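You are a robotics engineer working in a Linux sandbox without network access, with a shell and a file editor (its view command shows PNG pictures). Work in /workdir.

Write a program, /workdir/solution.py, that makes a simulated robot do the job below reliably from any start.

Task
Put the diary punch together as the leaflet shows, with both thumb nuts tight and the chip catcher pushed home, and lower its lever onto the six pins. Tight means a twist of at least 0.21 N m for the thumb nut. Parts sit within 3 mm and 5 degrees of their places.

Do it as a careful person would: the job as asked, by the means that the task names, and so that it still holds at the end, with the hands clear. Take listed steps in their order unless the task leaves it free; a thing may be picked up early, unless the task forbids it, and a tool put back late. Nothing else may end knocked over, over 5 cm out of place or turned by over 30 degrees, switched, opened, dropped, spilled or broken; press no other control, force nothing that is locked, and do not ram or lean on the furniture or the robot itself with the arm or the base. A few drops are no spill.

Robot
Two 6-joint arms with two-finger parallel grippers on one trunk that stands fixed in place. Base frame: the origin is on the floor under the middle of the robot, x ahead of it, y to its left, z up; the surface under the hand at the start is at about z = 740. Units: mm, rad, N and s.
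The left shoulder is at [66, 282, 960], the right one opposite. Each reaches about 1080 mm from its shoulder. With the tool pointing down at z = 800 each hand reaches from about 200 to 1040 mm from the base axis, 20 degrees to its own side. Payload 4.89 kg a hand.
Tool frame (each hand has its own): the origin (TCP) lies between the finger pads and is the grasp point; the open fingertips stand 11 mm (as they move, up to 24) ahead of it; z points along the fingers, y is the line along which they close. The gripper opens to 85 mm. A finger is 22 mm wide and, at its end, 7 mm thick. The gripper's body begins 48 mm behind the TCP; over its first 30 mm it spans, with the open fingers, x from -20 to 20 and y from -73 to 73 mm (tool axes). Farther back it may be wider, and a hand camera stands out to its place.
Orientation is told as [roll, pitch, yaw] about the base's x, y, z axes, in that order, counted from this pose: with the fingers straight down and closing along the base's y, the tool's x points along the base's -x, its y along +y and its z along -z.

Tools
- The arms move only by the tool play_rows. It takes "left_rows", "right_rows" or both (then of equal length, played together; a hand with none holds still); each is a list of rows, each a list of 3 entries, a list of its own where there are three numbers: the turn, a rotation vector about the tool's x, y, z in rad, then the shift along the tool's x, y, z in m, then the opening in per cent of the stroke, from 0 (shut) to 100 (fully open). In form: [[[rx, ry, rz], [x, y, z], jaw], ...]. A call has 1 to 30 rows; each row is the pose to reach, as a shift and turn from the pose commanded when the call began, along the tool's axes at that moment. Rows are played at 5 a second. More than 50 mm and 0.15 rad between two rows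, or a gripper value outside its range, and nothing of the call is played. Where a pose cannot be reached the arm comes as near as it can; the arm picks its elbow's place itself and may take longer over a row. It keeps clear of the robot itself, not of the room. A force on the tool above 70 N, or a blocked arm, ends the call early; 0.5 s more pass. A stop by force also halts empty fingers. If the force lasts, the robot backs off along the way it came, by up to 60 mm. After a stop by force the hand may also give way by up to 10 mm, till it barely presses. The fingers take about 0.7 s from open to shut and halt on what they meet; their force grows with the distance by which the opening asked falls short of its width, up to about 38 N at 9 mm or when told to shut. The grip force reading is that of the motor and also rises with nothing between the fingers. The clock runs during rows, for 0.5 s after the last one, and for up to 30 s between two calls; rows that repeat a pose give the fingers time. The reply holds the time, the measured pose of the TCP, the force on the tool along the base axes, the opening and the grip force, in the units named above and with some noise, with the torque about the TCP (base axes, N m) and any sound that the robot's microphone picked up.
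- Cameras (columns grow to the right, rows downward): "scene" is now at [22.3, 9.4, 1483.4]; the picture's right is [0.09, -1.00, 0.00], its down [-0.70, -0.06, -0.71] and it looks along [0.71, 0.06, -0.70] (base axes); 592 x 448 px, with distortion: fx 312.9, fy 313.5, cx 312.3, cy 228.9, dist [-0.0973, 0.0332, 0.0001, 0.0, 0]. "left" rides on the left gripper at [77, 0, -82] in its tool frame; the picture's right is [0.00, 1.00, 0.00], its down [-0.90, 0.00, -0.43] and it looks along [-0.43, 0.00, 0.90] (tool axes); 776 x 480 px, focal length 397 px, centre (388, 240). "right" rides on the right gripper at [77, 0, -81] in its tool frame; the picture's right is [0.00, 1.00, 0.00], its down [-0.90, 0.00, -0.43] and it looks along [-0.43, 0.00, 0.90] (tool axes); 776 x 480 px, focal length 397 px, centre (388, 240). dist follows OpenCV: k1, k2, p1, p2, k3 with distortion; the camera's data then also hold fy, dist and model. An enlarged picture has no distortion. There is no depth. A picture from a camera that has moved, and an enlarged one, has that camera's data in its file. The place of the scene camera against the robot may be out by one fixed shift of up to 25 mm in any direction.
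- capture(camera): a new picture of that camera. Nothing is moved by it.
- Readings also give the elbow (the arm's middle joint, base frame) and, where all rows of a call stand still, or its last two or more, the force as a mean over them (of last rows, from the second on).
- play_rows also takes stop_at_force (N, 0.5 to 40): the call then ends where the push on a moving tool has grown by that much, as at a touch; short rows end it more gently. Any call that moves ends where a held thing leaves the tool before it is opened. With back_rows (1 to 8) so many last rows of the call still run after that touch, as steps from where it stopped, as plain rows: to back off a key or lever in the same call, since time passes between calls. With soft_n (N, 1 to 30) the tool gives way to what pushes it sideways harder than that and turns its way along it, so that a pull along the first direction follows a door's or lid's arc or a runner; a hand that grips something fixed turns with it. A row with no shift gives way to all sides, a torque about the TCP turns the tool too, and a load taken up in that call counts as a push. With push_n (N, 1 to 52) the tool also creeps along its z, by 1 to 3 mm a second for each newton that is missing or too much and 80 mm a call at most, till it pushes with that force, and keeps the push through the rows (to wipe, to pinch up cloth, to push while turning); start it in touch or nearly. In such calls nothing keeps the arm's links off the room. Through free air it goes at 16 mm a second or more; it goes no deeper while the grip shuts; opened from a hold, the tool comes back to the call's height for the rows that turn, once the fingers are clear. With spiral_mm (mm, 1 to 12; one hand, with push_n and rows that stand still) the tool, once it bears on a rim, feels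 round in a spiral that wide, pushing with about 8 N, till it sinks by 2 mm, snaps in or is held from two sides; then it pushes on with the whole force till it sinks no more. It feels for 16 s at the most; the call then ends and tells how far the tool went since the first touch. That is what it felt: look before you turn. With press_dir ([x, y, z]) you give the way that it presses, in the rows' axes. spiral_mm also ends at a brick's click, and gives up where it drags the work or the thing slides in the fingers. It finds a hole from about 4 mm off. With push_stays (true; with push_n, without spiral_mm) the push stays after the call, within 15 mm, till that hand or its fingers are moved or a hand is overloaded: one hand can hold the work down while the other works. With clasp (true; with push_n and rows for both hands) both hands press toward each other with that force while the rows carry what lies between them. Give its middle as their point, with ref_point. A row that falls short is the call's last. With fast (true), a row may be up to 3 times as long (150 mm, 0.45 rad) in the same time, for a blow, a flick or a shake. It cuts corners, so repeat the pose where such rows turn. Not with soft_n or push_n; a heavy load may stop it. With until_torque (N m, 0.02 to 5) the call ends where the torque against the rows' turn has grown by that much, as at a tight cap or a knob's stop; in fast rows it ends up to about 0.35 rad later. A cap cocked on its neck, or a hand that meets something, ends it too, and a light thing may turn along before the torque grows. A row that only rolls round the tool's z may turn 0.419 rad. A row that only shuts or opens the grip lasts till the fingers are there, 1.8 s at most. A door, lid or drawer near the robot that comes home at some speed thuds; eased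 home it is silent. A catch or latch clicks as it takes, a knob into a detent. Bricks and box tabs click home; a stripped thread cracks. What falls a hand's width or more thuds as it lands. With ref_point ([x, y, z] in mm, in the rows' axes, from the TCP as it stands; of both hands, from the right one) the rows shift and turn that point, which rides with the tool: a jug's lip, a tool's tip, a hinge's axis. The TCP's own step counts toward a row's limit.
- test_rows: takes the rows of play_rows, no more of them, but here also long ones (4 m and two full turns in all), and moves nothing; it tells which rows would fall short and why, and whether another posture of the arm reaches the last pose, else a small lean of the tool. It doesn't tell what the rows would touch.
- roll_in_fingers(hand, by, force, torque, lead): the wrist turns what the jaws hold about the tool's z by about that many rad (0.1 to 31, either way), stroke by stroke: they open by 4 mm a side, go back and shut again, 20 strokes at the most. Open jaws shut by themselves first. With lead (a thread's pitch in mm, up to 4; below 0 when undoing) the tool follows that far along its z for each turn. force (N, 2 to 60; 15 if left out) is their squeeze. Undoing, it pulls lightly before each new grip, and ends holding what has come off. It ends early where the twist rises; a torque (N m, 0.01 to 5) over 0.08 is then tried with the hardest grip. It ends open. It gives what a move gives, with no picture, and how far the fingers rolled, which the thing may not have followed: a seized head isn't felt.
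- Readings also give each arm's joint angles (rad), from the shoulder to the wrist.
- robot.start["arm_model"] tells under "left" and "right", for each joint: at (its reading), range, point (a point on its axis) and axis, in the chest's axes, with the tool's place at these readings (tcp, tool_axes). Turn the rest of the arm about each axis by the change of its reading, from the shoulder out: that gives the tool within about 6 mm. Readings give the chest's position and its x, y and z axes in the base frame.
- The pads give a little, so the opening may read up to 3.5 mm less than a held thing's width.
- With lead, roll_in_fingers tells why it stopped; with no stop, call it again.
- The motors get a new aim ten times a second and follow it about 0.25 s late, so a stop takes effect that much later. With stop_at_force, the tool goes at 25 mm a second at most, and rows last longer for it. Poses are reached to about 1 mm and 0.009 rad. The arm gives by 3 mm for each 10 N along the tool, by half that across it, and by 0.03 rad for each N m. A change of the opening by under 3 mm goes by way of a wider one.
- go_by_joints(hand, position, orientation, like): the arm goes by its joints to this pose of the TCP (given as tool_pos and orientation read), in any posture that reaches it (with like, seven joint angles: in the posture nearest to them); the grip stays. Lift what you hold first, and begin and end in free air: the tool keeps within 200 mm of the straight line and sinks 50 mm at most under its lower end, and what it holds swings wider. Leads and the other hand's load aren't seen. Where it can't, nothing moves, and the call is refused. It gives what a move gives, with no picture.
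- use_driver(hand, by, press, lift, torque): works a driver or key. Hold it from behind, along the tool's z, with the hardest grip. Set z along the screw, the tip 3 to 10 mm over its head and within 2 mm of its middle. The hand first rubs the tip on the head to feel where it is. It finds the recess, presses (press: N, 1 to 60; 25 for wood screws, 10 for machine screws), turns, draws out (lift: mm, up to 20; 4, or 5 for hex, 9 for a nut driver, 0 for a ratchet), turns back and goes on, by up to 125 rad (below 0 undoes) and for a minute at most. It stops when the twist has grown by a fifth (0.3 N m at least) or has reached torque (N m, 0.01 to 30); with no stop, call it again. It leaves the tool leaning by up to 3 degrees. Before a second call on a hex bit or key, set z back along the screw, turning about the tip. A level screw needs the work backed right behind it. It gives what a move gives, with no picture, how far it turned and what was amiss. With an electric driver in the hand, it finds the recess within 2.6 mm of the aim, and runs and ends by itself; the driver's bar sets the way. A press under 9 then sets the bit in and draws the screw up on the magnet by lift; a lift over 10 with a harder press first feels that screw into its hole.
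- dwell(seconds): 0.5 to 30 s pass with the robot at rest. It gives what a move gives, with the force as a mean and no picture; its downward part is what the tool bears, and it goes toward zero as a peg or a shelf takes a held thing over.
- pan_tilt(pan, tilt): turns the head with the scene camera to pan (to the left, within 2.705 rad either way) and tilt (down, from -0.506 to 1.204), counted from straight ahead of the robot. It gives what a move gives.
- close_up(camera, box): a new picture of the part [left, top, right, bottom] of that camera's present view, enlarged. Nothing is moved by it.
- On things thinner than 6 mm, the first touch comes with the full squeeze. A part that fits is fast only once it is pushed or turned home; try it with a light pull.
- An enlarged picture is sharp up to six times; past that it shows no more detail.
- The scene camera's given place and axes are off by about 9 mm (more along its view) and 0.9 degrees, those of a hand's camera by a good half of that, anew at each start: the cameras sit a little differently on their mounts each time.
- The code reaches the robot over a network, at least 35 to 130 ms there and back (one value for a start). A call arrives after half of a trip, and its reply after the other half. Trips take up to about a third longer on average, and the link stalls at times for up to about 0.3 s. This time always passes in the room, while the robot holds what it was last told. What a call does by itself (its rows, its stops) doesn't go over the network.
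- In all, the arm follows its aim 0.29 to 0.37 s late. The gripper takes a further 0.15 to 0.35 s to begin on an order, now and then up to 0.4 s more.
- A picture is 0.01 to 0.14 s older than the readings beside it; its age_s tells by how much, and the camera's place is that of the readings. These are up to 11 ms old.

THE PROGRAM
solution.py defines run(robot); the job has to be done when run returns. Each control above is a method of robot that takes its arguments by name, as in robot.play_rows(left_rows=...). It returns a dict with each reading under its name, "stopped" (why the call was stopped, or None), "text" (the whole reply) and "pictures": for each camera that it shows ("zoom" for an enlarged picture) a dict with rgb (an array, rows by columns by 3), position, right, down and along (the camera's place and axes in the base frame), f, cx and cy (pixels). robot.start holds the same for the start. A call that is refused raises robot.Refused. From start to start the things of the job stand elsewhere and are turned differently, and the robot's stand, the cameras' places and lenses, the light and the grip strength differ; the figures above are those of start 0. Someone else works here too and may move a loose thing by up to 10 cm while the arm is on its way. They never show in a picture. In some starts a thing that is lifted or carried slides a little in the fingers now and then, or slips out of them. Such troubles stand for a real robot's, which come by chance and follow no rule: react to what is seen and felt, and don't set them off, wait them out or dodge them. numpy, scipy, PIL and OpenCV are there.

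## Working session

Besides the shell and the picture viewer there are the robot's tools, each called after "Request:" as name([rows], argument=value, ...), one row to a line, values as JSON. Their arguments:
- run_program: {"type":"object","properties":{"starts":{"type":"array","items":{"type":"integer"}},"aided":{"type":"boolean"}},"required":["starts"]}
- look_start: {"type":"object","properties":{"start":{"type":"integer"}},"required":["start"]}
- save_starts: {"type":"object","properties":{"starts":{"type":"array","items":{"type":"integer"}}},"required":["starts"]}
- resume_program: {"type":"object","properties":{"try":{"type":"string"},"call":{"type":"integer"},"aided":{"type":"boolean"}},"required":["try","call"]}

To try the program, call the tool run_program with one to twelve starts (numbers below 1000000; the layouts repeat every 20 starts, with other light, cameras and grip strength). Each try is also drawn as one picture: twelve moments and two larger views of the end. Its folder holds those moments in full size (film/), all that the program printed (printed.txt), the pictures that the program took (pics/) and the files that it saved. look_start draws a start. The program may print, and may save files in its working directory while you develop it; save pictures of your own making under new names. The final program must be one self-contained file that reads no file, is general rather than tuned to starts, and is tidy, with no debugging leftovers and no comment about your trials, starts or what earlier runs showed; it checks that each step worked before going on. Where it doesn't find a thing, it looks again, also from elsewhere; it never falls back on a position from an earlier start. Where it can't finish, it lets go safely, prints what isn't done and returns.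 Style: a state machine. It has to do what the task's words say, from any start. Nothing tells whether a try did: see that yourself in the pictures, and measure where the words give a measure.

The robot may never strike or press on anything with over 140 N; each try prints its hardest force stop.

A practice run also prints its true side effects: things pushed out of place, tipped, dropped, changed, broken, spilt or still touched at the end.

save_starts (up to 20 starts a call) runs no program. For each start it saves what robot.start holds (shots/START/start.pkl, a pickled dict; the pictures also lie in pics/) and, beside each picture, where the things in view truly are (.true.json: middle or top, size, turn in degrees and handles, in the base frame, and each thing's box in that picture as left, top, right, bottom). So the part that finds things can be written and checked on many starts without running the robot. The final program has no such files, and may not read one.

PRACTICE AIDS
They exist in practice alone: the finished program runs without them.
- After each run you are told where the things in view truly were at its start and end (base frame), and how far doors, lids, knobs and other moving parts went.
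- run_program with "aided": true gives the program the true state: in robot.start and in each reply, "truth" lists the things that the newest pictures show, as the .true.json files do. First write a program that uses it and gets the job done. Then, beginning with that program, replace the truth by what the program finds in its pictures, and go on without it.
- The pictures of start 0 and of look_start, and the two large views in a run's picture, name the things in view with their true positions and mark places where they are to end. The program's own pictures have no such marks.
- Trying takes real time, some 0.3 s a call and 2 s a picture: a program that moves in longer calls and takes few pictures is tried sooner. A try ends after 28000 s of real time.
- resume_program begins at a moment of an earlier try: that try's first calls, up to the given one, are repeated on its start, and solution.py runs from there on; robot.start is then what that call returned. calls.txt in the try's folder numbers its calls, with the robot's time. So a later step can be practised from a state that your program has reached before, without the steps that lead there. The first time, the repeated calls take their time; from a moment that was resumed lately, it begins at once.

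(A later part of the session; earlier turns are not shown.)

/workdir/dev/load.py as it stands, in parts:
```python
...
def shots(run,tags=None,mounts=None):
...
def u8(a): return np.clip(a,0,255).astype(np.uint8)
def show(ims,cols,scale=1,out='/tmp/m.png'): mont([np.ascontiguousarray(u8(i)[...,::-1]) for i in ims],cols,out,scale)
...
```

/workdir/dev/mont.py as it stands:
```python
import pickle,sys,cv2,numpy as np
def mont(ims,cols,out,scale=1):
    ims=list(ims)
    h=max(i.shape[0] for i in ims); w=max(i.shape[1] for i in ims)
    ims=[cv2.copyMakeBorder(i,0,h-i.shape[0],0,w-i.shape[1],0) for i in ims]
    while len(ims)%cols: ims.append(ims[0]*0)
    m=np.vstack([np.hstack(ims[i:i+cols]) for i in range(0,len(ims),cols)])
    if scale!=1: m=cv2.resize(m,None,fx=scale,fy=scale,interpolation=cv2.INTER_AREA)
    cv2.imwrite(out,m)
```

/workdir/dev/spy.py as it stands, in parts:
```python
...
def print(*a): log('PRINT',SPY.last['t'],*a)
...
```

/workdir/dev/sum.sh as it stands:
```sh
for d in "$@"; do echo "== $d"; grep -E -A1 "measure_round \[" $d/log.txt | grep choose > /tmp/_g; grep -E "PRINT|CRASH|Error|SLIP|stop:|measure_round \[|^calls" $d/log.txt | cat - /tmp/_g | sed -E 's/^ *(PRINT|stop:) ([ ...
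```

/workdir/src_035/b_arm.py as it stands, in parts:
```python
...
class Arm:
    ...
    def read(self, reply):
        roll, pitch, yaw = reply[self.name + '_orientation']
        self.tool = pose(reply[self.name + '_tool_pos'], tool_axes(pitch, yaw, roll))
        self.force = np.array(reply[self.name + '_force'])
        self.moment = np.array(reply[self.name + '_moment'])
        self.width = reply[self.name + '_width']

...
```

Request:
run_program(starts=[101,102,47,81,95,92,57,77], aided=true)

```text
start 101: the program ran to its end; ended at 981 s after 472 calls; force stops 0; side effects: none; picture: runs/040_start101/film.png
truly, at the start (base frame, mm): chip catcher middle [699.0, 257.0, 750.0], turned -73.0 degrees; die plate middle [890.0, 290.0, 756.0], turned -90.0 degrees; pin guide middle [810.0, 327.0, 750.0], turned -85.0 degrees; punch pin middle [810.0, -130.0, 768.0], turned -90.0 degrees; punch pin middle [810.0, -170.0, 768.0], turned -90.0 degrees; punch pin middle [810.0, -210.0, 768.0], turned -90.0 degrees; punch pin middle [860.0, -130.0, 768.0], turned -90.0 degrees; punch pin middle [860.0, -170.0, 768.0], turned -90.0 degrees; punch pin middle [860.0, -210.0, 768.0], turned -90.0 degrees; thumb nut middle [654.0, -43.0, 749.0], turned -72.0 degrees; thumb nut middle [711.0, -109.0, 749.0], turned -125.0 degrees; diary punch lever middle [940.0, 50.0, 927.0], turned to 125.0 degrees (shut 0.0, open 125.0)
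truly, at the end (base frame, mm): chip catcher middle [796.0, 49.0, 756.0], turned -90.0 degrees; die plate middle [815.0, 49.0, 780.0], turned -90.0 degrees; pin guide middle [815.0, 49.0, 795.0], turned -90.0 degrees; punch pin middle [815.0, 2.0, 812.0], turned -98.0 degrees; punch pin middle [815.0, 97.0, 812.0], turned -91.0 degrees; punch pin middle [815.0, 59.0, 812.0], turned -82.0 degrees; punch pin middle [815.0, 21.0, 812.0], turned 107.0 degrees; punch pin middle [815.0, 78.0, 812.0], turned -109.0 degrees; punch pin middle [815.0, 40.0, 812.0], turned -90.0 degrees; thumb nut middle [815.0, -28.0, 814.0], turned -97.0 degrees; thumb nut middle [815.0, 128.0, 814.0], turned -161.0 degrees
truly, parts that move: diary punch lever turns from 0 (shut) to 125 (open) degrees: 125 at the start, -0 to 125 on the way, -0 at the end

start 102: the program ran to its end; ended at 831 s after 413 calls; force stops 0; side effects: none; picture: runs/040_start102/film.png
truly, at the start (base frame, mm): chip catcher middle [705.0, 292.0, 750.0], turned -61.0 degrees; die plate middle [890.0, 290.0, 756.0], turned -90.0 degrees; pin guide middle [817.0, 294.0, 750.0], turned -87.0 degrees; punch pin middle [810.0, -130.0, 768.0], turned -90.0 degrees; punch pin middle [810.0, -170.0, 768.0], turned -90.0 degrees; punch pin middle [810.0, -210.0, 768.0], turned -90.0 degrees; punch pin middle [860.0, -130.0, 768.0], turned -90.0 degrees; punch pin middle [860.0, -170.0, 768.0], turned -90.0 degrees; punch pin middle [860.0, -210.0, 768.0], turned -90.0 degrees; thumb nut middle [732.0, -145.0, 749.0], turned -80.0 degrees; thumb nut middle [791.0, -255.0, 749.0], turned -90.0 degrees; diary punch lever middle [940.0, 50.0, 927.0], turned to 125.0 degrees (shut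 0.0, open 125.0)
truly, at the end (base frame, mm): chip catcher middle [796.0, 50.0, 756.0], turned -90.0 degrees; die plate middle [815.0, 49.0, 780.0], turned -90.0 degrees; pin guide middle [815.0, 49.0, 795.0], turned -90.0 degrees; punch pin middle [815.0, 96.0, 812.0], turned -81.0 degrees; punch pin middle [815.0, 59.0, 812.0], turned -90.0 degrees; punch pin middle [815.0, 21.0, 812.0], turned -90.0 degrees; punch pin middle [816.0, 77.0, 812.0], turned -90.0 degrees; punch pin middle [815.0, 40.0, 812.0], turned -90.0 degrees; punch pin middle [815.0, 1.0, 812.0], turned -90.0 degrees; thumb nut middle [815.0, -28.0, 814.0], turned -114.0 degrees; thumb nut middle [815.0, 128.0, 814.0], turned -160.0 degrees
truly, parts that move: diary punch lever turns from 0 (shut) to 125 (open) degrees: 125 at the start, -0 to 125 on the way, -0 at the end

start 47: the program ran to its end; ended at 775 s after 378 calls; force stops 0; side effects: none; picture: runs/040_start47/film.png
truly, at the start (base frame, mm): chip catcher middle [685.0, 265.0, 750.0], turned -97.0 degrees; die plate middle [889.0, 293.0, 756.0], turned -89.0 degrees; pin guide middle [805.0, 272.0, 750.0], turned -71.0 degrees; punch pin middle [810.0, -130.0, 768.0], turned -90.0 degrees; punch pin middle [810.0, -170.0, 768.0], turned -90.0 degrees; punch pin middle [810.0, -210.0, 768.0], turned -90.0 degrees; punch pin middle [860.0, -130.0, 768.0], turned -90.0 degrees; punch pin middle [860.0, -170.0, 768.0], turned -90.0 degrees; punch pin middle [860.0, -210.0, 768.0], turned -90.0 degrees; thumb nut middle [670.0, -145.0, 749.0], turned -68.0 degrees; thumb nut middle [702.0, -218.0, 749.0], turned -102.0 degrees; diary punch lever middle [940.0, 50.0, 927.0], turned to 125.0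 degrees (shut 0.0, open 125.0)
truly, at the end (base frame, mm): chip catcher middle [796.0, 49.0, 756.0], turned -90.0 degrees; die plate middle [815.0, 49.0, 780.0], turned -90.0 degrees; pin guide middle [814.0, 49.0, 795.0], turned -90.0 degrees; punch pin middle [815.0, 96.0, 812.0], turned -90.0 degrees; punch pin middle [815.0, 59.0, 812.0], turned -90.0 degrees; punch pin middle [815.0, 20.0, 812.0], turned -91.0 degrees; punch pin middle [815.0, 77.0, 812.0], turned -89.0 degrees; punch pin middle [815.0, 39.0, 812.0], turned -88.0 degrees; punch pin middle [815.0, 2.0, 812.0], turned -90.0 degrees; thumb nut middle [815.0, -28.0, 814.0], turned -90.0 degrees; thumb nut middle [815.0, 128.0, 814.0], turned -127.0 degrees
truly, parts that move: diary punch lever turns from 0 (shut) to 125 (open) degrees: 125 at the start, -0 to 125 on the way, -0 at the end

start 81: the program ran to its end; ended at 768 s after 385 calls; force stops 0; side effects: none; picture: runs/040_start81/film.png
truly, at the start (base frame, mm): chip catcher middle [699.0, 257.0, 750.0], turned -73.0 degrees; die plate middle [890.0, 290.0, 756.0], turned -90.0 degrees; pin guide middle [810.0, 327.0, 750.0], turned -85.0 degrees; punch pin middle [810.0, -130.0, 768.0], turned -90.0 degrees; punch pin middle [810.0, -170.0, 768.0], turned -90.0 degrees; punch pin middle [810.0, -210.0, 768.0], turned -90.0 degrees; punch pin middle [860.0, -130.0, 768.0], turned -90.0 degrees; punch pin middle [860.0, -170.0, 768.0], turned -90.0 degrees; punch pin middle [860.0, -210.0, 768.0], turned -90.0 degrees; thumb nut middle [654.0, -43.0, 749.0], turned -72.0 degrees; thumb nut middle [711.0, -109.0, 749.0], turned -125.0 degrees
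truly, at the end (base frame, mm): chip catcher middle [796.0, 50.0, 756.0], turned -90.0 degrees; die plate middle [816.0, 49.0, 780.0], turned -90.0 degrees; pin guide middle [815.0, 49.0, 795.0], turned -90.0 degrees; punch pin middle [815.0, 97.0, 812.0], turned -90.0 degrees; punch pin middle [814.0, 58.0, 812.0], turned -80.0 degrees; punch pin middle [815.0, 20.0, 812.0], turned -82.0 degrees; punch pin middle [814.0, 78.0, 812.0], turned -90.0 degrees; punch pin middle [815.0, 40.0, 812.0], turned -90.0 degrees; punch pin middle [815.0, 1.0, 812.0], turned -83.0 degrees; thumb nut middle [815.0, -28.0, 814.0], turned -99.0 degrees; thumb nut middle [815.0, 128.0, 814.0], turned -156.0 degrees
truly, parts that move: diary punch lever turns from 0 (shut) to 125 (open) degrees: 125 at the start, -0 to 125 on the way, -0 at the end

start 95: the program ran to its end; ended at 890 s after 415 calls; force stops 0; side effects: none; picture: runs/040_start95/film.png
truly, at the start (base frame, mm): chip catcher middle [661.0, 275.0, 750.0], turned -105.0 degrees; die plate middle [890.0, 290.0, 756.0], turned -90.0 degrees; pin guide middle [786.0, 311.0, 750.0], turned -81.0 degrees; punch pin middle [810.0, -130.0, 768.0], turned -90.0 degrees; punch pin middle [810.0, -170.0, 768.0], turned -90.0 degrees; punch pin middle [810.0, -210.0, 768.0], turned -90.0 degrees; punch pin middle [860.0, -130.0, 768.0], turned -90.0 degrees; punch pin middle [860.0, -170.0, 768.0], turned -90.0 degrees; punch pin middle [860.0, -210.0, 768.0], turned -90.0 degrees; thumb nut middle [631.0, -61.0, 749.0], turned -80.0 degrees; thumb nut middle [677.0, -143.0, 749.0], turned -78.0 degrees; diary punch lever middle [940.0, 50.0, 927.0], turned to 125.0 degrees (shut 0.0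, open 125.0)
truly, at the end (base frame, mm): chip catcher middle [796.0, 50.0, 756.0], turned -90.0 degrees; die plate middle [815.0, 50.0, 780.0], turned -90.0 degrees; pin guide middle [815.0, 50.0, 795.0], turned -90.0 degrees; punch pin middle [815.0, 97.0, 812.0], turned -90.0 degrees; punch pin middle [814.0, 59.0, 812.0], turned -88.0 degrees; punch pin middle [814.0, 3.0, 812.0], turned 48.0 degrees; punch pin middle [815.0, 78.0, 812.0], turned -90.0 degrees; punch pin middle [815.0, 40.0, 812.0], turned -83.0 degrees; punch pin middle [815.0, 21.0, 812.0], turned -90.0 degrees; thumb nut middle [815.0, -28.0, 814.0], turned -114.0 degrees; thumb nut middle [815.0, 128.0, 814.0], turned -110.0 degrees
truly, parts that move: diary punch lever turns from 0 (shut) to 125 (open) degrees: 125 at the start, -0 to 125 on the way, -0 at the end

start 92: the program ran to its end; ended at 843 s after 397 calls; force stops 0; side effects: none; picture: runs/040_start92/film.png
truly, at the start (base frame, mm): chip catcher middle [682.0, 266.0, 750.0], turned -69.0 degrees; die plate middle [890.0, 290.0, 756.0], turned -90.0 degrees; pin guide middle [804.0, 332.0, 750.0], turned -79.0 degrees; punch pin middle [810.0, -130.0, 768.0], turned -90.0 degrees; punch pin middle [810.0, -170.0, 768.0], turned -90.0 degrees; punch pin middle [810.0, -210.0, 768.0], turned -90.0 degrees; punch pin middle [860.0, -130.0, 768.0], turned -90.0 degrees; punch pin middle [860.0, -170.0, 768.0], turned -90.0 degrees; punch pin middle [860.0, -210.0, 768.0], turned -90.0 degrees; thumb nut middle [770.0, -146.0, 749.0], turned -89.0 degrees; thumb nut middle [767.0, -214.0, 749.0], turned -127.0 degrees
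truly, at the end (base frame, mm): chip catcher middle [796.0, 50.0, 756.0], turned -90.0 degrees; die plate middle [816.0, 50.0, 780.0], turned -90.0 degrees; pin guide middle [816.0, 50.0, 795.0], turned -90.0 degrees; punch pin middle [815.0, 97.0, 812.0], turned -89.0 degrees; punch pin middle [815.0, 60.0, 812.0], turned -90.0 degrees; punch pin middle [816.0, 2.0, 812.0], turned -98.0 degrees; punch pin middle [815.0, 79.0, 812.0], turned -83.0 degrees; punch pin middle [816.0, 40.0, 812.0], turned -90.0 degrees; punch pin middle [815.0, 21.0, 812.0], turned -90.0 degrees; thumb nut middle [815.0, -28.0, 814.0], turned -87.0 degrees; thumb nut middle [815.0, 128.0, 814.0], turned -127.0 degrees
truly, parts that move: diary punch lever turns from 0 (shut) to 125 (open) degrees: 125 at the start, -0 to 125 on the way, -0 at the end

start 57: the program ran to its end; ended at 906 s after 420 calls; force stops 0; side effects: none; picture: runs/040_start57/film.png
truly, at the start (base frame, mm): chip catcher middle [660.0, 266.0, 750.0], turned -91.0 degrees; die plate middle [890.0, 290.0, 756.0], turned -90.0 degrees; pin guide middle [815.0, 292.0, 750.0], turned -97.0 degrees; punch pin middle [810.0, -130.0, 768.0], turned -90.0 degrees; punch pin middle [810.0, -170.0, 768.0], turned -90.0 degrees; punch pin middle [810.0, -210.0, 768.0], turned -90.0 degrees; punch pin middle [860.0, -130.0, 768.0], turned -90.0 degrees; punch pin middle [860.0, -170.0, 768.0], turned -90.0 degrees; punch pin middle [860.0, -210.0, 768.0], turned -90.0 degrees; thumb nut middle [638.0, -26.0, 749.0], turned -121.0 degrees; thumb nut middle [741.0, -111.0, 749.0], turned -93.0 degrees; diary punch lever middle [940.0, 50.0, 927.0], turned to 125.0 degrees (shut 0.0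, open 125.0)
truly, at the end (base frame, mm): chip catcher middle [796.0, 49.0, 756.0], turned -90.0 degrees; die plate middle [815.0, 49.0, 780.0], turned -90.0 degrees; pin guide middle [815.0, 49.0, 795.0], turned -90.0 degrees; punch pin middle [815.0, 96.0, 812.0], turned -84.0 degrees; punch pin middle [815.0, 58.0, 812.0], turned -83.0 degrees; punch pin middle [815.0, 20.0, 812.0], turned -83.0 degrees; punch pin middle [815.0, 77.0, 812.0], turned -83.0 degrees; punch pin middle [815.0, 40.0, 812.0], turned -91.0 degrees; punch pin middle [814.0, 1.0, 812.0], turned -91.0 degrees; thumb nut middle [815.0, 128.0, 814.0], turned -4.0 degrees; thumb nut middle [815.0, -28.0, 814.0], turned -121.0 degrees
truly, parts that move: diary punch lever turns from 0 (shut) to 125 (open) degrees: 125 at the start, -0 to 125 on the way, -0 at the end

start 77: the program ran to its end; ended at 755 s after 376 calls; force stops 0; side effects: none; picture: runs/040_start77/film.png
truly, at the start (base frame, mm): chip catcher middle [660.0, 266.0, 750.0], turned -91.0 degrees; die plate middle [890.0, 290.0, 756.0], turned -90.0 degrees; pin guide middle [815.0, 292.0, 750.0], turned -97.0 degrees; punch pin middle [810.0, -130.0, 768.0], turned -90.0 degrees; punch pin middle [810.0, -170.0, 768.0], turned -90.0 degrees; punch pin middle [810.0, -210.0, 768.0], turned -90.0 degrees; punch pin middle [860.0, -130.0, 768.0], turned -90.0 degrees; punch pin middle [860.0, -170.0, 768.0], turned -90.0 degrees; punch pin middle [860.0, -210.0, 768.0], turned -90.0 degrees; thumb nut middle [638.0, -26.0, 749.0], turned -121.0 degrees; thumb nut middle [741.0, -111.0, 749.0], turned -93.0 degrees; diary punch lever middle [940.0, 50.0, 927.0], turned to 125.0 degrees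 (shut 0.0, open 125.0)
truly, at the end (base frame, mm): chip catcher middle [796.0, 50.0, 756.0], turned -90.0 degrees; die plate middle [814.0, 49.0, 780.0], turned -90.0 degrees; pin guide middle [815.0, 49.0, 795.0], turned -90.0 degrees; punch pin middle [816.0, 96.0, 812.0], turned -82.0 degrees; punch pin middle [815.0, 59.0, 812.0], turned -90.0 degrees; punch pin middle [815.0, 21.0, 812.0], turned -90.0 degrees; punch pin middle [815.0, 78.0, 812.0], turned -82.0 degrees; punch pin middle [815.0, 40.0, 812.0], turned -90.0 degrees; punch pin middle [815.0, 2.0, 812.0], turned -91.0 degrees; thumb nut middle [815.0, 128.0, 814.0], turned -150.0 degrees; thumb nut middle [815.0, -28.0, 814.0], turned -121.0 degrees
truly, parts that move: diary punch lever turns from 0 (shut) to 125 (open) degrees: 125 at the start, -0 to 125 on the way, -0 at the end
```

```bash
cd /workdir; cp -r runs/040_start* data/; sh dev/sum.sh runs/040_start*; grep -h twist_nut runs/040_start*/log.txt | awk '{printf "%.2f ",$3}'
```

```text
== runs/040_start101
calls 472 cpu 55.654229529999995
511.6 PRINT the part slipped out of the fingers.
511.6 SLIP [799.2, -54.0, 899.6] 0.0 20
528.2 PRINT the part slipped out of the fingers.
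528.2 SLIP [812.5, -58.9, 899.0] 0.0 21
682.4 grasp right yaw -1.52 2.25 lean 0.06 w 11 cost 0.0 reach 58 219
682.4 meas (([ 843.8, -104.3, 763.5]), [0.05, -1.0, 0.06]) 
747.9 grasp right yaw 2.25 1.57 lean 0.92 w 12 cost 0.0 reach 285 107
747.9 meas (([ 705.5, -204.3, 745.2]), [-0.63, 0.78, 0.04]) 
787.3 stop:  2 (right hand): it sank and bears again, or is held from two sides
807.1 grasp right yaw -2.02 2.25 lean 0.01 w 11 cost 0.0 reach 124 219
807.1 meas (([ 797.7, -145.6, 764.2]), [-0.44, -0.9, 0.01]) 
874.4 grasp right yaw 2.23 1.57 lean 0.94 w 12 cost 0.0 reach 277 114
874.4 meas (([ 708. , -201.4, 745.2]), [-0.61, 0.79, 0.02]) 
917.5 stop:  2 (right hand): it sank and bears again, or is held from two sides
980.5 PRINT The punch is together and its lever is down.
== runs/040_start102
calls 413 cpu 21.857720707000002
106.4 PRINT the part slipped out of the fingers.
106.4 SLIP [889.9, 290.3, 816.9] 0.0 5
139.7 PRINT the part slipped out of the fingers.
139.7 SLIP [890.6, 289.8, 817.1] 0.2 5
661.4 stop:  2 (right hand): it sank and bears again, or is held from two sides
831.2 PRINT The punch is together and its lever is down.
== runs/040_start47
calls 378 cpu 13.155885872
130.2 stop:  2 (left hand): it sank and bears again, or is held from two sides
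397.8 SLIP [815.5, 126.9, 835.3] 25.3 9
440.1 SLIP [814.5, 127.4, 835.8] 27.9 9
616.3 stop:  2 (right hand): it sank and bears again, or is held from two sides
655.7 stop:  2 (right hand): it sank and bears again, or is held from two sides
715.0 stop:  2 (right hand): it sank and bears again, or is held from two sides
775.4 PRINT The punch is together and its lever is down.
== runs/040_start57
calls 420 cpu 39.352412789
348.4 PRINT the part slipped out of the fingers.
348.4 SLIP [632.2, -29.9, 811.2] 0.0 5
367.0 grasp right yaw 0.18 2.25 lean 0.07 w 27.0 cost 0.0 reach 188 224
367.0 meas (([703.8, -80.6, 753.6]), [0.98, 0.18, 0.07]) 
424.0 grasp right yaw 2.26 1.57 lean 0.97 w 27.0 cost 0.0 reach 286 62
424.0 meas (([ 697.2, -191.5, 753.6]), [-0.63, 0.77, -0.01]) 
749.4 stop:  2 (right hand): it sank and bears again, or is held from two sides
905.5 PRINT The punch is together and its lever is down.
== runs/040_start77
calls 376 cpu 12.830440048
585.5 stop:  2 (right hand): it sank and bears again, or is held from two sides
755.4 PRINT The punch is together and its lever is down.
== runs/040_start81
calls 385 cpu 14.649648507999999
73.6 PRINT the part slipped out of the fingers.
73.6 SLIP [639.7, 59.6, 805.5] 0.0 17
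662.1 stop:  2 (right hand): it sank and bears again, or is held from two sides
768.0 PRINT The punch is together and its lever is down.
== runs/040_start92
calls 397 cpu 23.816618693
655.4 PRINT the part slipped out of the fingers.
655.4 SLIP [804.8, -159.9, 868.7] 0.0 20
700.4 grasp right yaw 1.57 1.57 lean 0.35 w 12 cost 0.0 reach 148 83
700.4 meas (([ 806.8, -208.1, 769.3]), [0.0, 0.0, 1.0]) 
744.7 stop:  2 (right hand): it sank and bears again, or is held from two sides
842.6 PRINT The punch is together and its lever is down.
== runs/040_start95
calls 415 cpu 33.886951102
614.6 stop:  2 (right hand): it sank and bears again, or is held from two sides
677.6 PRINT the part slipped out of the fingers.
677.6 SLIP [803.1, -158.2, 869.4] 0.0 20
727.6 grasp right yaw 2.45 2.25 lean 0.02 w 11 cost 0.0 reach 224 219
727.6 meas (([ 726.8, -279.9, 745.9]), [-0.77, 0.64, 0.02]) 
780.3 grasp right yaw 2.25 1.57 lean 0.94 w 12 cost 0.0 reach 284 113
780.3 meas (([ 705.9, -203.9, 745.4]), [-0.63, 0.78, 0.02]) 
828.0 stop:  2 (right hand): it sank and bears again, or is held from two sides
889.8 PRINT The punch is together and its lever is down.
0.48 0.58 0.54 0.48 0.45 0.48 0.54 0.54 0.49 0.47 0.48 0.47 0.50 0.45 0.45 0.46 
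```

Request:
run_program(starts=[32,34,45,51,67,101,102,95,92,57], aided=true)

```text
start 32: the program ran to its end; ended at 751 s after 377 calls; force stops 0; side effects: none; picture: runs/041_start32/film.png
truly, at the start (base frame, mm): chip catcher middle [682.0, 266.0, 750.0], turned -69.0 degrees; die plate middle [890.0, 290.0, 756.0], turned -90.0 degrees; pin guide middle [804.0, 332.0, 750.0], turned -79.0 degrees; punch pin middle [810.0, -130.0, 768.0], turned -90.0 degrees; punch pin middle [810.0, -170.0, 768.0], turned -90.0 degrees; punch pin middle [810.0, -210.0, 768.0], turned -90.0 degrees; punch pin middle [860.0, -130.0, 768.0], turned -90.0 degrees; punch pin middle [860.0, -170.0, 768.0], turned -90.0 degrees; punch pin middle [860.0, -210.0, 768.0], turned -90.0 degrees; thumb nut middle [770.0, -146.0, 749.0], turned -89.0 degrees; thumb nut middle [767.0, -214.0, 749.0], turned -127.0 degrees; diary punch lever middle [940.0, 50.0, 927.0], turned to 125.0 degrees (shut 0.0, open 125.0)
truly, at the end (base frame, mm): chip catcher middle [796.0, 51.0, 756.0], turned -90.0 degrees; die plate middle [816.0, 49.0, 780.0], turned -90.0 degrees; pin guide middle [815.0, 49.0, 795.0], turned -90.0 degrees; punch pin middle [815.0, 96.0, 812.0], turned -90.0 degrees; punch pin middle [815.0, 59.0, 812.0], turned -90.0 degrees; punch pin middle [815.0, 20.0, 812.0], turned -90.0 degrees; punch pin middle [815.0, 78.0, 812.0], turned -89.0 degrees; punch pin middle [815.0, 39.0, 812.0], turned -89.0 degrees; punch pin middle [815.0, 2.0, 812.0], turned -91.0 degrees; thumb nut middle [815.0, -28.0, 814.0], turned -85.0 degrees; thumb nut middle [815.0, 128.0, 814.0], turned -100.0 degrees
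truly, parts that move: diary punch lever turns from 0 (shut) to 125 (open) degrees: 125 at the start, -0 to 125 on the way, -0 at the end

start 34: the program ran to its end; ended at 901 s after 429 calls; force stops 0; side effects: none; picture: runs/041_start34/film.png
truly, at the start (base frame, mm): chip catcher middle [646.0, 281.0, 750.0], turned -86.0 degrees; die plate middle [893.0, 294.0, 756.0], turned -90.0 degrees; pin guide middle [815.0, 296.0, 750.0], turned -98.0 degrees; punch pin middle [810.0, -130.0, 768.0], turned -90.0 degrees; punch pin middle [810.0, -170.0, 768.0], turned -90.0 degrees; punch pin middle [810.0, -210.0, 768.0], turned -90.0 degrees; punch pin middle [860.0, -130.0, 768.0], turned -90.0 degrees; punch pin middle [860.0, -170.0, 768.0], turned -90.0 degrees; punch pin middle [860.0, -210.0, 768.0], turned -90.0 degrees; thumb nut middle [647.0, -142.0, 749.0], turned -72.0 degrees; thumb nut middle [733.0, -248.0, 749.0], turned -86.0 degrees; diary punch lever middle [940.0, 50.0, 927.0], turned to 125.0 degrees (shut 0.0, open 125.0)
truly, at the end (base frame, mm): chip catcher middle [796.0, 49.0, 756.0], turned -90.0 degrees; die plate middle [815.0, 49.0, 780.0], turned -90.0 degrees; pin guide middle [815.0, 49.0, 795.0], turned -90.0 degrees; punch pin middle [814.0, 97.0, 812.0], turned -89.0 degrees; punch pin middle [815.0, 78.0, 812.0], turned -90.0 degrees; punch pin middle [815.0, 2.0, 812.0], turned 135.0 degrees; punch pin middle [815.0, 21.0, 812.0], turned -81.0 degrees; punch pin middle [815.0, 59.0, 812.0], turned -90.0 degrees; punch pin middle [815.0, 40.0, 812.0], turned -91.0 degrees; thumb nut middle [815.0, -28.0, 814.0], turned -101.0 degrees; thumb nut middle [815.0, 128.0, 814.0], turned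 -116.0 degrees
truly, parts that move: diary punch lever turns from 0 (shut) to 125 (open) degrees: 125 at the start, 0 to 125 on the way, -0 at the end

start 45: the program ran to its end; ended at 784 s after 382 calls; force stops 0; side effects: none; picture: runs/041_start45/film.png
truly, at the start (base frame, mm): chip catcher middle [677.0, 245.0, 750.0], turned -86.0 degrees; die plate middle [890.0, 290.0, 756.0], turned -90.0 degrees; pin guide middle [808.0, 337.0, 750.0], turned -86.0 degrees; punch pin middle [810.0, -130.0, 768.0], turned -90.0 degrees; punch pin middle [810.0, -170.0, 768.0], turned -90.0 degrees; punch pin middle [810.0, -210.0, 768.0], turned -90.0 degrees; punch pin middle [860.0, -130.0, 768.0], turned -90.0 degrees; punch pin middle [860.0, -170.0, 768.0], turned -90.0 degrees; punch pin middle [860.0, -210.0, 768.0], turned -90.0 degrees; thumb nut middle [644.0, -25.0, 749.0], turned -123.0 degrees; thumb nut middle [646.0, -184.0, 749.0], turned -97.0 degrees; diary punch lever middle [940.0, 50.0, 927.0], turned to 125.0 degrees (shut 0.0, open 125.0)
truly, at the end (base frame, mm): chip catcher middle [796.0, 50.0, 756.0], turned -90.0 degrees; die plate middle [815.0, 49.0, 780.0], turned -90.0 degrees; pin guide middle [815.0, 49.0, 795.0], turned -90.0 degrees; punch pin middle [815.0, 96.0, 812.0], turned -79.0 degrees; punch pin middle [815.0, 59.0, 812.0], turned -89.0 degrees; punch pin middle [815.0, 21.0, 812.0], turned -90.0 degrees; punch pin middle [815.0, 78.0, 812.0], turned -89.0 degrees; punch pin middle [815.0, 40.0, 812.0], turned -90.0 degrees; punch pin middle [815.0, 1.0, 812.0], turned -81.0 degrees; thumb nut middle [815.0, -28.0, 814.0], turned -159.0 degrees; thumb nut middle [815.0, 128.0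, 814.0], turned -127.0 degrees
truly, parts that move: diary punch lever turns from 0 (shut) to 125 (open) degrees: 125 at the start, -0 to 125 on the way, -0 at the end

start 51: the program ran to its end; ended at 855 s after 417 calls; force stops 0; side effects: none; picture: runs/041_start51/film.png
truly, at the start (base frame, mm): chip catcher middle [677.0, 279.0, 750.0], turned -107.0 degrees; die plate middle [890.0, 290.0, 756.0], turned -90.0 degrees; pin guide middle [791.0, 279.0, 750.0], turned -102.0 degrees; punch pin middle [810.0, -130.0, 768.0], turned -90.0 degrees; punch pin middle [810.0, -170.0, 768.0], turned -90.0 degrees; punch pin middle [810.0, -210.0, 768.0], turned -90.0 degrees; punch pin middle [860.0, -130.0, 768.0], turned -90.0 degrees; punch pin middle [860.0, -170.0, 768.0], turned -90.0 degrees; punch pin middle [860.0, -210.0, 768.0], turned -90.0 degrees; thumb nut middle [764.0, -197.0, 749.0], turned -119.0 degrees; thumb nut middle [711.0, -225.0, 749.0], turned -103.0 degrees; diary punch lever middle [940.0, 50.0, 927.0], turned to 125.0 degrees (shut 0.0, open 125.0)
truly, at the end (base frame, mm): chip catcher middle [796.0, 50.0, 756.0], turned -90.0 degrees; die plate middle [816.0, 49.0, 780.0], turned -90.0 degrees; pin guide middle [815.0, 50.0, 795.0], turned 90.0 degrees; punch pin middle [815.0, 97.0, 812.0], turned -90.0 degrees; punch pin middle [815.0, 59.0, 812.0], turned -90.0 degrees; punch pin middle [815.0, 2.0, 812.0], turned -82.0 degrees; punch pin middle [815.0, 78.0, 812.0], turned -91.0 degrees; punch pin middle [815.0, 40.0, 812.0], turned -90.0 degrees; punch pin middle [815.0, 21.0, 812.0], turned -91.0 degrees; thumb nut middle [815.0, -28.0, 814.0], turned -116.0 degrees; thumb nut middle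 [815.0, 128.0, 814.0], turned -129.0 degrees
truly, parts that move: diary punch lever turns from 0 (shut) to 125 (open) degrees: 125 at the start, -0 to 125 on the way, -0 at the end

start 67: the program ran to its end; ended at 807 s after 396 calls; force stops 0; side effects: none; picture: runs/041_start67/film.png
truly, at the start (base frame, mm): chip catcher middle [685.0, 265.0, 750.0], turned -97.0 degrees; die plate middle [889.0, 293.0, 756.0], turned -89.0 degrees; pin guide middle [805.0, 272.0, 750.0], turned -71.0 degrees; punch pin middle [810.0, -130.0, 768.0], turned -90.0 degrees; punch pin middle [810.0, -170.0, 768.0], turned -90.0 degrees; punch pin middle [810.0, -210.0, 768.0], turned -90.0 degrees; punch pin middle [860.0, -130.0, 768.0], turned -90.0 degrees; punch pin middle [860.0, -170.0, 768.0], turned -90.0 degrees; punch pin middle [860.0, -210.0, 768.0], turned -90.0 degrees; thumb nut middle [670.0, -145.0, 749.0], turned -68.0 degrees; thumb nut middle [702.0, -218.0, 749.0], turned -102.0 degrees; diary punch lever middle [940.0, 50.0, 927.0], turned to 125.0 degrees (shut 0.0, open 125.0)
truly, at the end (base frame, mm): chip catcher middle [795.0, 50.0, 756.0], turned -90.0 degrees; die plate middle [815.0, 49.0, 780.0], turned -90.0 degrees; pin guide middle [815.0, 49.0, 795.0], turned -90.0 degrees; punch pin middle [815.0, 97.0, 812.0], turned -90.0 degrees; punch pin middle [815.0, 59.0, 812.0], turned -90.0 degrees; punch pin middle [816.0, 21.0, 812.0], turned -90.0 degrees; punch pin middle [816.0, 78.0, 812.0], turned -81.0 degrees; punch pin middle [815.0, 40.0, 812.0], turned -90.0 degrees; punch pin middle [815.0, 1.0, 812.0], turned -90.0 degrees; thumb nut middle [815.0, -28.0, 814.0], turned -93.0 degrees;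 thumb nut middle [815.0, 128.0, 814.0], turned -133.0 degrees
truly, parts that move: diary punch lever turns from 0 (shut) to 125 (open) degrees: 125 at the start, -0 to 125 on the way, -0 at the end

start 101: the program ran to its end; ended at 811 s after 394 calls; force stops 0; side effects: none; picture: runs/041_start101/film.png
truly, at the start (base frame, mm): chip catcher middle [699.0, 257.0, 750.0], turned -73.0 degrees; die plate middle [890.0, 290.0, 756.0], turned -90.0 degrees; pin guide middle [810.0, 327.0, 750.0], turned -85.0 degrees; punch pin middle [810.0, -130.0, 768.0], turned -90.0 degrees; punch pin middle [810.0, -170.0, 768.0], turned -90.0 degrees; punch pin middle [810.0, -210.0, 768.0], turned -90.0 degrees; punch pin middle [860.0, -130.0, 768.0], turned -90.0 degrees; punch pin middle [860.0, -170.0, 768.0], turned -90.0 degrees; punch pin middle [860.0, -210.0, 768.0], turned -90.0 degrees; thumb nut middle [654.0, -43.0, 749.0], turned -72.0 degrees; thumb nut middle [711.0, -109.0, 749.0], turned -125.0 degrees; diary punch lever middle [940.0, 50.0, 927.0], turned to 125.0 degrees (shut 0.0, open 125.0)
truly, at the end (base frame, mm): chip catcher middle [796.0, 49.0, 756.0], turned -90.0 degrees; die plate middle [815.0, 49.0, 780.0], turned -90.0 degrees; pin guide middle [816.0, 49.0, 795.0], turned -90.0 degrees; punch pin middle [815.0, 96.0, 812.0], turned -90.0 degrees; punch pin middle [815.0, 58.0, 812.0], turned -84.0 degrees; punch pin middle [816.0, 21.0, 812.0], turned -107.0 degrees; punch pin middle [816.0, 77.0, 812.0], turned -83.0 degrees; punch pin middle [816.0, 39.0, 812.0], turned -90.0 degrees; punch pin middle [815.0, 2.0, 812.0], turned -90.0 degrees; thumb nut middle [815.0, -28.0, 814.0], turned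 -101.0 degrees; thumb nut middle [815.0, 128.0, 814.0], turned -155.0 degrees
truly, parts that move: diary punch lever turns from 0 (shut) to 125 (open) degrees: 125 at the start, -0 to 125 on the way, -0 at the end

start 102: the program ran to its end; ended at 994 s after 467 calls; force stops 0; side effects: none; picture: runs/041_start102/film.png
truly, at the start (base frame, mm): chip catcher middle [705.0, 292.0, 750.0], turned -61.0 degrees; die plate middle [890.0, 290.0, 756.0], turned -90.0 degrees; pin guide middle [817.0, 294.0, 750.0], turned -87.0 degrees; punch pin middle [810.0, -130.0, 768.0], turned -90.0 degrees; punch pin middle [810.0, -170.0, 768.0], turned -90.0 degrees; punch pin middle [810.0, -210.0, 768.0], turned -90.0 degrees; punch pin middle [860.0, -130.0, 768.0], turned -90.0 degrees; punch pin middle [860.0, -170.0, 768.0], turned -90.0 degrees; punch pin middle [860.0, -210.0, 768.0], turned -90.0 degrees; thumb nut middle [732.0, -145.0, 749.0], turned -80.0 degrees; thumb nut middle [791.0, -255.0, 749.0], turned -90.0 degrees; diary punch lever middle [940.0, 50.0, 927.0], turned to 125.0 degrees (shut 0.0, open 125.0)
truly, at the end (base frame, mm): chip catcher middle [796.0, 50.0, 756.0], turned -90.0 degrees; die plate middle [815.0, 49.0, 780.0], turned -90.0 degrees; pin guide middle [815.0, 50.0, 795.0], turned -90.0 degrees; punch pin middle [815.0, 98.0, 812.0], turned -90.0 degrees; punch pin middle [815.0, 59.0, 812.0], turned -90.0 degrees; punch pin middle [815.0, 21.0, 812.0], turned -90.0 degrees; punch pin middle [815.0, 78.0, 812.0], turned -90.0 degrees; punch pin middle [815.0, 40.0, 812.0], turned -90.0 degrees; punch pin middle [815.0, 3.0, 812.0], turned -90.0 degrees; thumb nut middle [815.0, -28.0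, 814.0], turned -109.0 degrees; thumb nut middle [815.0, 128.0, 814.0], turned -4.0 degrees
truly, parts that move: diary punch lever turns from 0 (shut) to 125 (open) degrees: 125 at the start, -0 to 125 on the way, -0 at the end

start 95: the program ran to its end; ended at 1045 s after 484 calls; force stops 0; side effects: none; picture: runs/041_start95/film.png
truly, at the start (base frame, mm): chip catcher middle [661.0, 275.0, 750.0], turned -105.0 degrees; die plate middle [890.0, 290.0, 756.0], turned -90.0 degrees; pin guide middle [786.0, 311.0, 750.0], turned -81.0 degrees; punch pin middle [810.0, -130.0, 768.0], turned -90.0 degrees; punch pin middle [810.0, -170.0, 768.0], turned -90.0 degrees; punch pin middle [810.0, -210.0, 768.0], turned -90.0 degrees; punch pin middle [860.0, -130.0, 768.0], turned -90.0 degrees; punch pin middle [860.0, -170.0, 768.0], turned -90.0 degrees; punch pin middle [860.0, -210.0, 768.0], turned -90.0 degrees; thumb nut middle [631.0, -61.0, 749.0], turned -80.0 degrees; thumb nut middle [677.0, -143.0, 749.0], turned -78.0 degrees; diary punch lever middle [940.0, 50.0, 927.0], turned to 125.0 degrees (shut 0.0, open 125.0)
truly, at the end (base frame, mm): chip catcher middle [796.0, 50.0, 756.0], turned -90.0 degrees; die plate middle [815.0, 50.0, 780.0], turned -90.0 degrees; pin guide middle [814.0, 50.0, 795.0], turned -90.0 degrees; punch pin middle [815.0, 97.0, 812.0], turned -100.0 degrees; punch pin middle [815.0, 78.0, 812.0], turned -82.0 degrees; punch pin middle [815.0, 40.0, 812.0], turned -95.0 degrees; punch pin middle [815.0, 2.0, 812.0], turned 120.0 degrees; punch pin middle [814.0, 59.0, 812.0], turned -91.0 degrees; punch pin middle [814.0, 21.0, 812.0], turned -107.0 degrees; thumb nut middle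 [815.0, -28.0, 814.0], turned -109.0 degrees; thumb nut middle [815.0, 128.0, 814.0], turned -115.0 degrees
truly, parts that move: diary punch lever turns from 0 (shut) to 125 (open) degrees: 125 at the start, -0 to 125 on the way, -0 at the end

start 92: the program ran to its end; ended at 789 s after 367 calls; force stops 0; side effects: none; picture: runs/041_start92/film.png
truly, at the start (base frame, mm): chip catcher middle [682.0, 266.0, 750.0], turned -69.0 degrees; die plate middle [890.0, 290.0, 756.0], turned -90.0 degrees; pin guide middle [804.0, 332.0, 750.0], turned -79.0 degrees; punch pin middle [810.0, -130.0, 768.0], turned -90.0 degrees; punch pin middle [810.0, -170.0, 768.0], turned -90.0 degrees; punch pin middle [810.0, -210.0, 768.0], turned -90.0 degrees; punch pin middle [860.0, -130.0, 768.0], turned -90.0 degrees; punch pin middle [860.0, -170.0, 768.0], turned -90.0 degrees; punch pin middle [860.0, -210.0, 768.0], turned -90.0 degrees; thumb nut middle [770.0, -146.0, 749.0], turned -89.0 degrees; thumb nut middle [767.0, -214.0, 749.0], turned -127.0 degrees
truly, at the end (base frame, mm): chip catcher middle [796.0, 50.0, 756.0], turned -90.0 degrees; die plate middle [815.0, 49.0, 780.0], turned -90.0 degrees; pin guide middle [815.0, 49.0, 795.0], turned -90.0 degrees; punch pin middle [815.0, 97.0, 812.0], turned -90.0 degrees; punch pin middle [815.0, 59.0, 812.0], turned -90.0 degrees; punch pin middle [815.0, 20.0, 812.0], turned -82.0 degrees; punch pin middle [816.0, 77.0, 812.0], turned -82.0 degrees; punch pin middle [815.0, 40.0, 812.0], turned -90.0 degrees; punch pin middle [815.0, 2.0, 812.0], turned -98.0 degrees; thumb nut middle [815.0, -28.0, 814.0], turned -87.0 degrees; thumb nut middle [815.0, 128.0,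 814.0], turned -127.0 degrees
truly, parts that move: diary punch lever turns from 0 (shut) to 125 (open) degrees: 125 at the start, -0 to 125 on the way, -0 at the end

start 57: the program ran to its end; ended at 729 s after 372 calls; force stops 0; side effects: none; picture: runs/041_start57/film.png
truly, at the start (base frame, mm): chip catcher middle [660.0, 266.0, 750.0], turned -91.0 degrees; die plate middle [890.0, 290.0, 756.0], turned -90.0 degrees; pin guide middle [815.0, 292.0, 750.0], turned -97.0 degrees; punch pin middle [810.0, -130.0, 768.0], turned -90.0 degrees; punch pin middle [810.0, -170.0, 768.0], turned -90.0 degrees; punch pin middle [810.0, -210.0, 768.0], turned -90.0 degrees; punch pin middle [860.0, -130.0, 768.0], turned -90.0 degrees; punch pin middle [860.0, -170.0, 768.0], turned -90.0 degrees; punch pin middle [860.0, -210.0, 768.0], turned -90.0 degrees; thumb nut middle [638.0, -26.0, 749.0], turned -121.0 degrees; thumb nut middle [741.0, -111.0, 749.0], turned -93.0 degrees; diary punch lever middle [940.0, 50.0, 927.0], turned to 125.0 degrees (shut 0.0, open 125.0)
truly, at the end (base frame, mm): chip catcher middle [796.0, 49.0, 756.0], turned -90.0 degrees; die plate middle [816.0, 49.0, 780.0], turned -90.0 degrees; pin guide middle [816.0, 49.0, 795.0], turned -90.0 degrees; punch pin middle [815.0, 97.0, 812.0], turned -90.0 degrees; punch pin middle [816.0, 59.0, 812.0], turned -90.0 degrees; punch pin middle [815.0, 21.0, 812.0], turned -90.0 degrees; punch pin middle [815.0, 78.0, 812.0], turned -90.0 degrees; punch pin middle [815.0, 40.0, 812.0], turned -90.0 degrees; punch pin middle [815.0, 2.0, 812.0], turned -90.0 degrees; thumb nut middle [815.0, 128.0, 814.0], turned -154.0 degrees; thumb nut middle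 [815.0, -28.0, 814.0], turned -116.0 degrees
truly, parts that move: diary punch lever turns from 0 (shut) to 125 (open) degrees: 125 at the start, -0 to 125 on the way, -0 at the end
```

```bash
cd /workdir; cp -r runs/041_start* data/; sh dev/sum.sh runs/041_start* | grep -v -E "it sank|25\.[0-9] 9$|2[67]\.[0-9] 9$|slipped out"
```

```text
== runs/041_start101
calls 394 cpu 15.417022488
104.9 SLIP [841.9, 212.5, 859.7] 0.2 21
811.4 PRINT The punch is together and its lever is down.
== runs/041_start102
calls 467 cpu 90.061183654
111.9 SLIP [812.0, 161.3, 859.4] 0.0 21
367.0 SLIP [787.6, -231.4, 844.4] 0.0 28
386.3 meas None 
409.9 grasp right yaw 1.92 2.25 lean 0.01 w 27.0 cost 0.0 reach 253 223
409.9 meas (([ 687.8, -273.8, 753.7]), [-0.34, 0.94, -0.01]) 
433.5 PRINT the thumb nut is not between the fingers.
453.6 meas None 
479.4 meas None 
507.8 grasp right yaw 0.04 2.25 lean 0.12 w 27.0 cost 0.0 reach 253 223
507.8 meas (([ 722.1, -289.4, 753.5]), [0.99, 0.04, 0.12]) 
563.1 grasp right yaw 2.24 1.57 lean 0.97 w 27.0 cost 0.0 reach 284 61
563.1 meas (([ 697.2, -193.2, 753. ]), [-0.62, 0.78, -0.01]) 
993.8 PRINT The punch is together and its lever is down.
== runs/041_start32
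calls 377 cpu 13.063438641
751.0 PRINT The punch is together and its lever is down.
== runs/041_start34
calls 429 cpu 41.961893162
542.0 SLIP [814.2, -65.3, 900.1] 0.0 20
620.7 SLIP [786.2, -7.6, 902.0] 0.3 21
671.2 grasp right yaw 1.57 1.57 lean 0.35 w 12 cost 0.0 reach 87 76
671.2 meas (([ 851.9, -117.7, 783.2]), [0.0, 0.0, 1.0]) 
743.6 grasp right yaw -1.20 2.25 lean 0.02 w 9 cost 1.2 reach 92 216
743.6 meas (([793. , -73.7, 746.5]), [0.36, -0.93, 0.02]) 
805.1 grasp right yaw 2.25 1.57 lean 0.93 w 12 cost 0.0 reach 285 114
805.1 meas (([ 706.9, -205.7, 746. ]), [-0.63, 0.78, 0.03]) 
900.9 PRINT The punch is together and its lever is down.
== runs/041_start45
calls 382 cpu 15.099164711
105.1 SLIP [890.8, 289.3, 816.9] 0.1 5
783.7 PRINT The punch is together and its lever is down.
== runs/041_start51
calls 417 cpu 32.231773497999995
139.1 SLIP [783.3, 90.4, 862.9] 0.1 19
709.3 SLIP [809.6, -217.0, 841.1] 0.0 5
763.7 grasp right yaw 1.57 1.57 lean 0.35 w 12 cost 0.0 reach 146 83
763.7 meas (([ 809.6, -213.4, 768.8]), [0.0, 0.0, 1.0]) 
855.4 PRINT The punch is together and its lever is down.
== runs/041_start57
calls 372 cpu 12.908494163999999
728.6 PRINT The punch is together and its lever is down.
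== runs/041_start67
calls 396 cpu 13.896382349
73.7 SLIP [641.2, 270.2, 809.0] 0.0 5
807.1 PRINT The punch is together and its lever is down.
== runs/041_start92
calls 367 cpu 12.252642184
789.0 PRINT The punch is together and its lever is down.
== runs/041_start95
calls 484 cpu 47.759996593000004
143.5 SLIP [785.1, 174.8, 862.8] 0.0 21
679.6 SLIP [826.2, -86.5, 882.0] 0.0 20
838.9 grasp right yaw 0.71 2.25 lean 0.04 w 9 cost 2.4 reach 115 213
838.9 meas (([732.2, 11.5, 752. ]), [0.76, 0.65, 0.04]) 
903.4 grasp right yaw 2.25 1.57 lean 0.93 w 12 cost 0.0 reach 285 114
903.4 meas (([ 705.2, -204.2, 745.3]), [-0.63, 0.78, 0.03]) 
924.1 PRINT the pin is not between the fingers.
945.8 grasp right yaw 2.36 1.57 lean 0.94 w 12 cost 0.0 reach 305 114
945.8 meas (([ 714.6, -215.2, 746.3]), [-0.71, 0.7, 0.03]) 
1045.3 PRINT The punch is together and its lever is down.
```

```bash
cd /workdir; awk '/SLIP/{f=1} f{print; n++} n>42{exit}' runs/041_start51/log.txt | cut -c1-170; echo ......; grep -n -B8 -A3 "not between" runs/041_start102/log.txt runs/041_start95/log.txt | cut -d- -f3- | cut -c1-200
```

```text
   SLIP ['put_in', 'carry', 'move', 'play'] 135.8 [791.2, 278.6, 809.0] 30.1 -> 139.1 [783.3, 90.4, 862.9] 0.1 19
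   stop: 139.1 stopped in row 14 (left hand): the held thing left the tool; the commanded pose is now the measured one
PRINT 139.1 Setback in "lay the pin guide on": the part slipped out of the fingers.
 pic 21 call 68 t 148.0 GUIDE search_flat/overview left
    see pin guide 5 [777.  198.2 756.1] d [ 0.8 -0.2  1.2] 3.1 sup [1.0] err [ 2.  -9.8 16.1] tilt 90
 pic 22 call 70 t 156.5 GUIDE search_flat left
 pic 23 call 72 t 160.4 GUIDE search_flat left
 pic 24 call 74 t 164.3 GUIDE search_flat left
   164.3 choose_grasp left yaw 0.27 -1.57 lean 0.01 w 17.0 cost 0.0 reach 156 454
   176.1 take pin guide w 16.8 38.0
 pic 25 call 91 t 202.9 GUIDE search_flat/overview left
    see pin guide 5 [679.6 280.1 740.7] d [0.3 0.3 0.8] 0.7 sup [1.0, 1.0] err [ 0.6 -0.9  0.7] tilt 0
 pic 26 call 93 t 208.5 GUIDE search_flat left
 pic 27 call 95 t 212.2 GUIDE search_flat left
 pic 28 call 97 t 216.1 GUIDE search_flat left
   216.1 choose_grasp left yaw -1.57 -1.57 lean 0.01 w 30 cost 0.0 reach 264 62
 pic 29 call 99 t 220.5 GUIDE sight_again left
    see pin guide 1 [679.3 280.7 740.4] d [-0.4  0.5  0.4] 0.0 sup [0.96, 1.0] err [ 0.3 -0.3  0.4] tilt 0
 pic 30 call 102 t 224.7 GUIDE sight_again left
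    see pin guide 1 [679.3 280.9 740.4] d [ 0.1  0.2 -0. ] 0.0 sup [0.96, 1.0] err [ 0.3 -0.1  0.4] tilt 0
   226.7 take pin guide w 30.2 37.7
 pic 31 call 106 t 233.2 GUIDE follow_slide left
    see pin guide 1 [783.2  49.8 838. ] d [-0.   0.4 -0. ] 0.1 sup [0.94, 1.0] err [ 0.2 -0.2  1. ] tilt 1
   241.5 push_home True [-0.2  0.1  0.8] [ 0.3  0.2 -1. ]
 pic 32 call 113 t 244.8 GUIDE examine left
    see pin guide 1 [814.7  49.9 785.6] d [-0.3  0.4  0.7] 0.2 sup [0.89, 1.0] err [-0.3 -0.1  0.6] tilt 0
   244.8 choose_grasp right yaw -0.00 0.50 lean 0.30 w 27.0 cost 0.0 reach 240 134
 pic 33 call 116 t 254.9 SET_NUT sight_again right
    see thumb nut 1 [ 764.6 -197.   740. ] d [0.2 0.2 0.1] 0.3 sup [0.69, 0.98] err [ 0.6 -0.  -0. ] tilt 0
 pic 34 call 119 t 259.1 SET_NUT sight_again right
    see thumb nut 1 [ 764.9 -197.2  740.1] d [ 0.2 -0.2  0.2] 0.2 sup [0.66, 1.0] err [ 0.9 -0.2  0.1] tilt 0
   260.8 take thumb nut w 26.6 37.3
 pic 35 call 123 t 266.7 SET_NUT follow_slide right
    see thumb nut 1 [780.6 -28.9 838.3] d [-1.2 -0.5  0.9] 0.0 sup [0.97, 1.0] err [-0.4  0.1  1.3] tilt 0
   272.0 push_home True [-0.4 -0.1  8.4] [-0.8  2.   0.1]
 pic 36 call 129 t 275.2 SET_NUT examine right
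    NOT thumb nut 1 [814.7 -28.6 804.1] d [-0.1 -0.  -0.9] 0.0 sup [0.2, 0.1] err [-0.3 -0.6 -7.9] tilt 0
    see thumb nut 3 [814.4 -28.5 813.1] d [-0.4  0.   8.1] 0.0 sup [0.93, 1.0] err [-0.6 -0.5  1.1] tilt 0
     stroke 26.4 4.5 [1.6 3.2 2.8] 0.0 False
     stroke 27.4 13.0 [-0.4  2.8  2.2] 0.05 False
     stroke 27.5 13.7 [ 1.2  3.7 -0.6] 0.05 False
     stroke 27.5 13.7 [-0.5 -1.4  1.9] 0.0 False
     stroke 27.2 9.7 [-0.8  0.3  0.4] -0.04 False
......
   386.3 measure_round [ 998.6 -121.7  759.6] None [([688.0, -274.0, 753.0], 90)]
 pic 40 call 197 t 402.4 STRAY_NUT measure_round right
 pic 41 call 199 t 406.0 STRAY_NUT measure_round right
 pic 42 call 201 t 409.9 STRAY_NUT measure_round right
    see thumb nut 146 [ 690.9 -282.2  753.8] d [  5.3 -11.9   8.2] 131.6 sup [0.89, 0.64, 0.61] err [ 2.9 -8.2 18.8] tilt 90
   409.9 measure_round [ 688.2 -269.3  759.6] (array([ 687.8, -273.8,  753.7]), [-0.34, 0.94, -0.01]) [([688.0, -274.0, 753.0], 90)]
   409.9 choose_grasp right yaw 1.92 2.25 lean 0.01 w 27.0 cost 0.0 reach 253 223
   431.7 take thumb nut w 25.8 26.0
runs/041_start102/log.txt:126:PRINT 433.5 Setback in "pick up a stray thumb nut": the thumb nut is not between the fingers.
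 pic 43 call 210 t 441.8 STRAY_NUT overview right
 pic 44 call 212 t 446.1 STRAY_NUT measure_round right
 pic 45 call 214 t 449.8 STRAY_NUT measure_round right

    see pin 146 [ 719.9 -222.5  744.6] d [ 26.8 -31.4  38.1] 143.9 sup [0.77, 0.56] err [ 14.9 -18.5   8.6] tilt 87
   903.4 measure_round [ 694.6 -190.1  746.6] (array([ 705.2, -204.2,  745.3]), [-0.63, 0.78, 0.03]) [([705.0, -204.0, 745.0], 87)]
   903.4 choose_grasp right yaw 2.25 1.57 lean 0.93 w 12 cost 0.0 reach 285 114
 pic 72 call 433 t 916.1 PINS sight_again right
    see pin 1 [ 720.  -221.8  744.6] d [0.  0.7 0. ] 0.0 sup [0.72, 0.57] err [ 15.  -17.8   8.6] tilt 87
 pic 73 call 436 t 920.3 PINS sight_again right
    see pin 1 [ 720.2 -221.9  744.7] d [ 0.2 -0.   0.1] 0.3 sup [0.95, 0.68] err [ 15.2 -17.9   8.7] tilt 87
   922.3 take pin w 11.5 31.3
runs/041_start95/log.txt:228:PRINT 924.1 Setback in "put the pins in": the pin is not between the fingers.
 pic 74 call 442 t 933.8 STRAY_PIN overview right
 pic 75 call 444 t 938.1 STRAY_PIN measure_round right
 pic 76 call 446 t 941.9 STRAY_PIN measure_round right
```

```bash
cd /workdir; cat > /tmp/a.py <<'E'
exec(open('/workdir/dev/load.py').read())
ims=[]
for run,tags in (('041_start51',['GUIDE examine','GUIDE sight_again','INSPECT']),):
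    vs=shots('/workdir/data/'+run,tags)
    print([(v.i,v.tag) for v in vs])
    ims+=[u8(v.rgb) for v in (vs[1],vs[3],vs[4],vs[-1])]
show(ims,2,0.75)
E
python3 /tmp/a.py
```

```text
[(19, 'GUIDE sight_again'), (20, 'GUIDE sight_again'), (29, 'GUIDE sight_again'), (30, 'GUIDE sight_again'), (32, 'GUIDE examine'), (73, 'INSPECT examine')]
```

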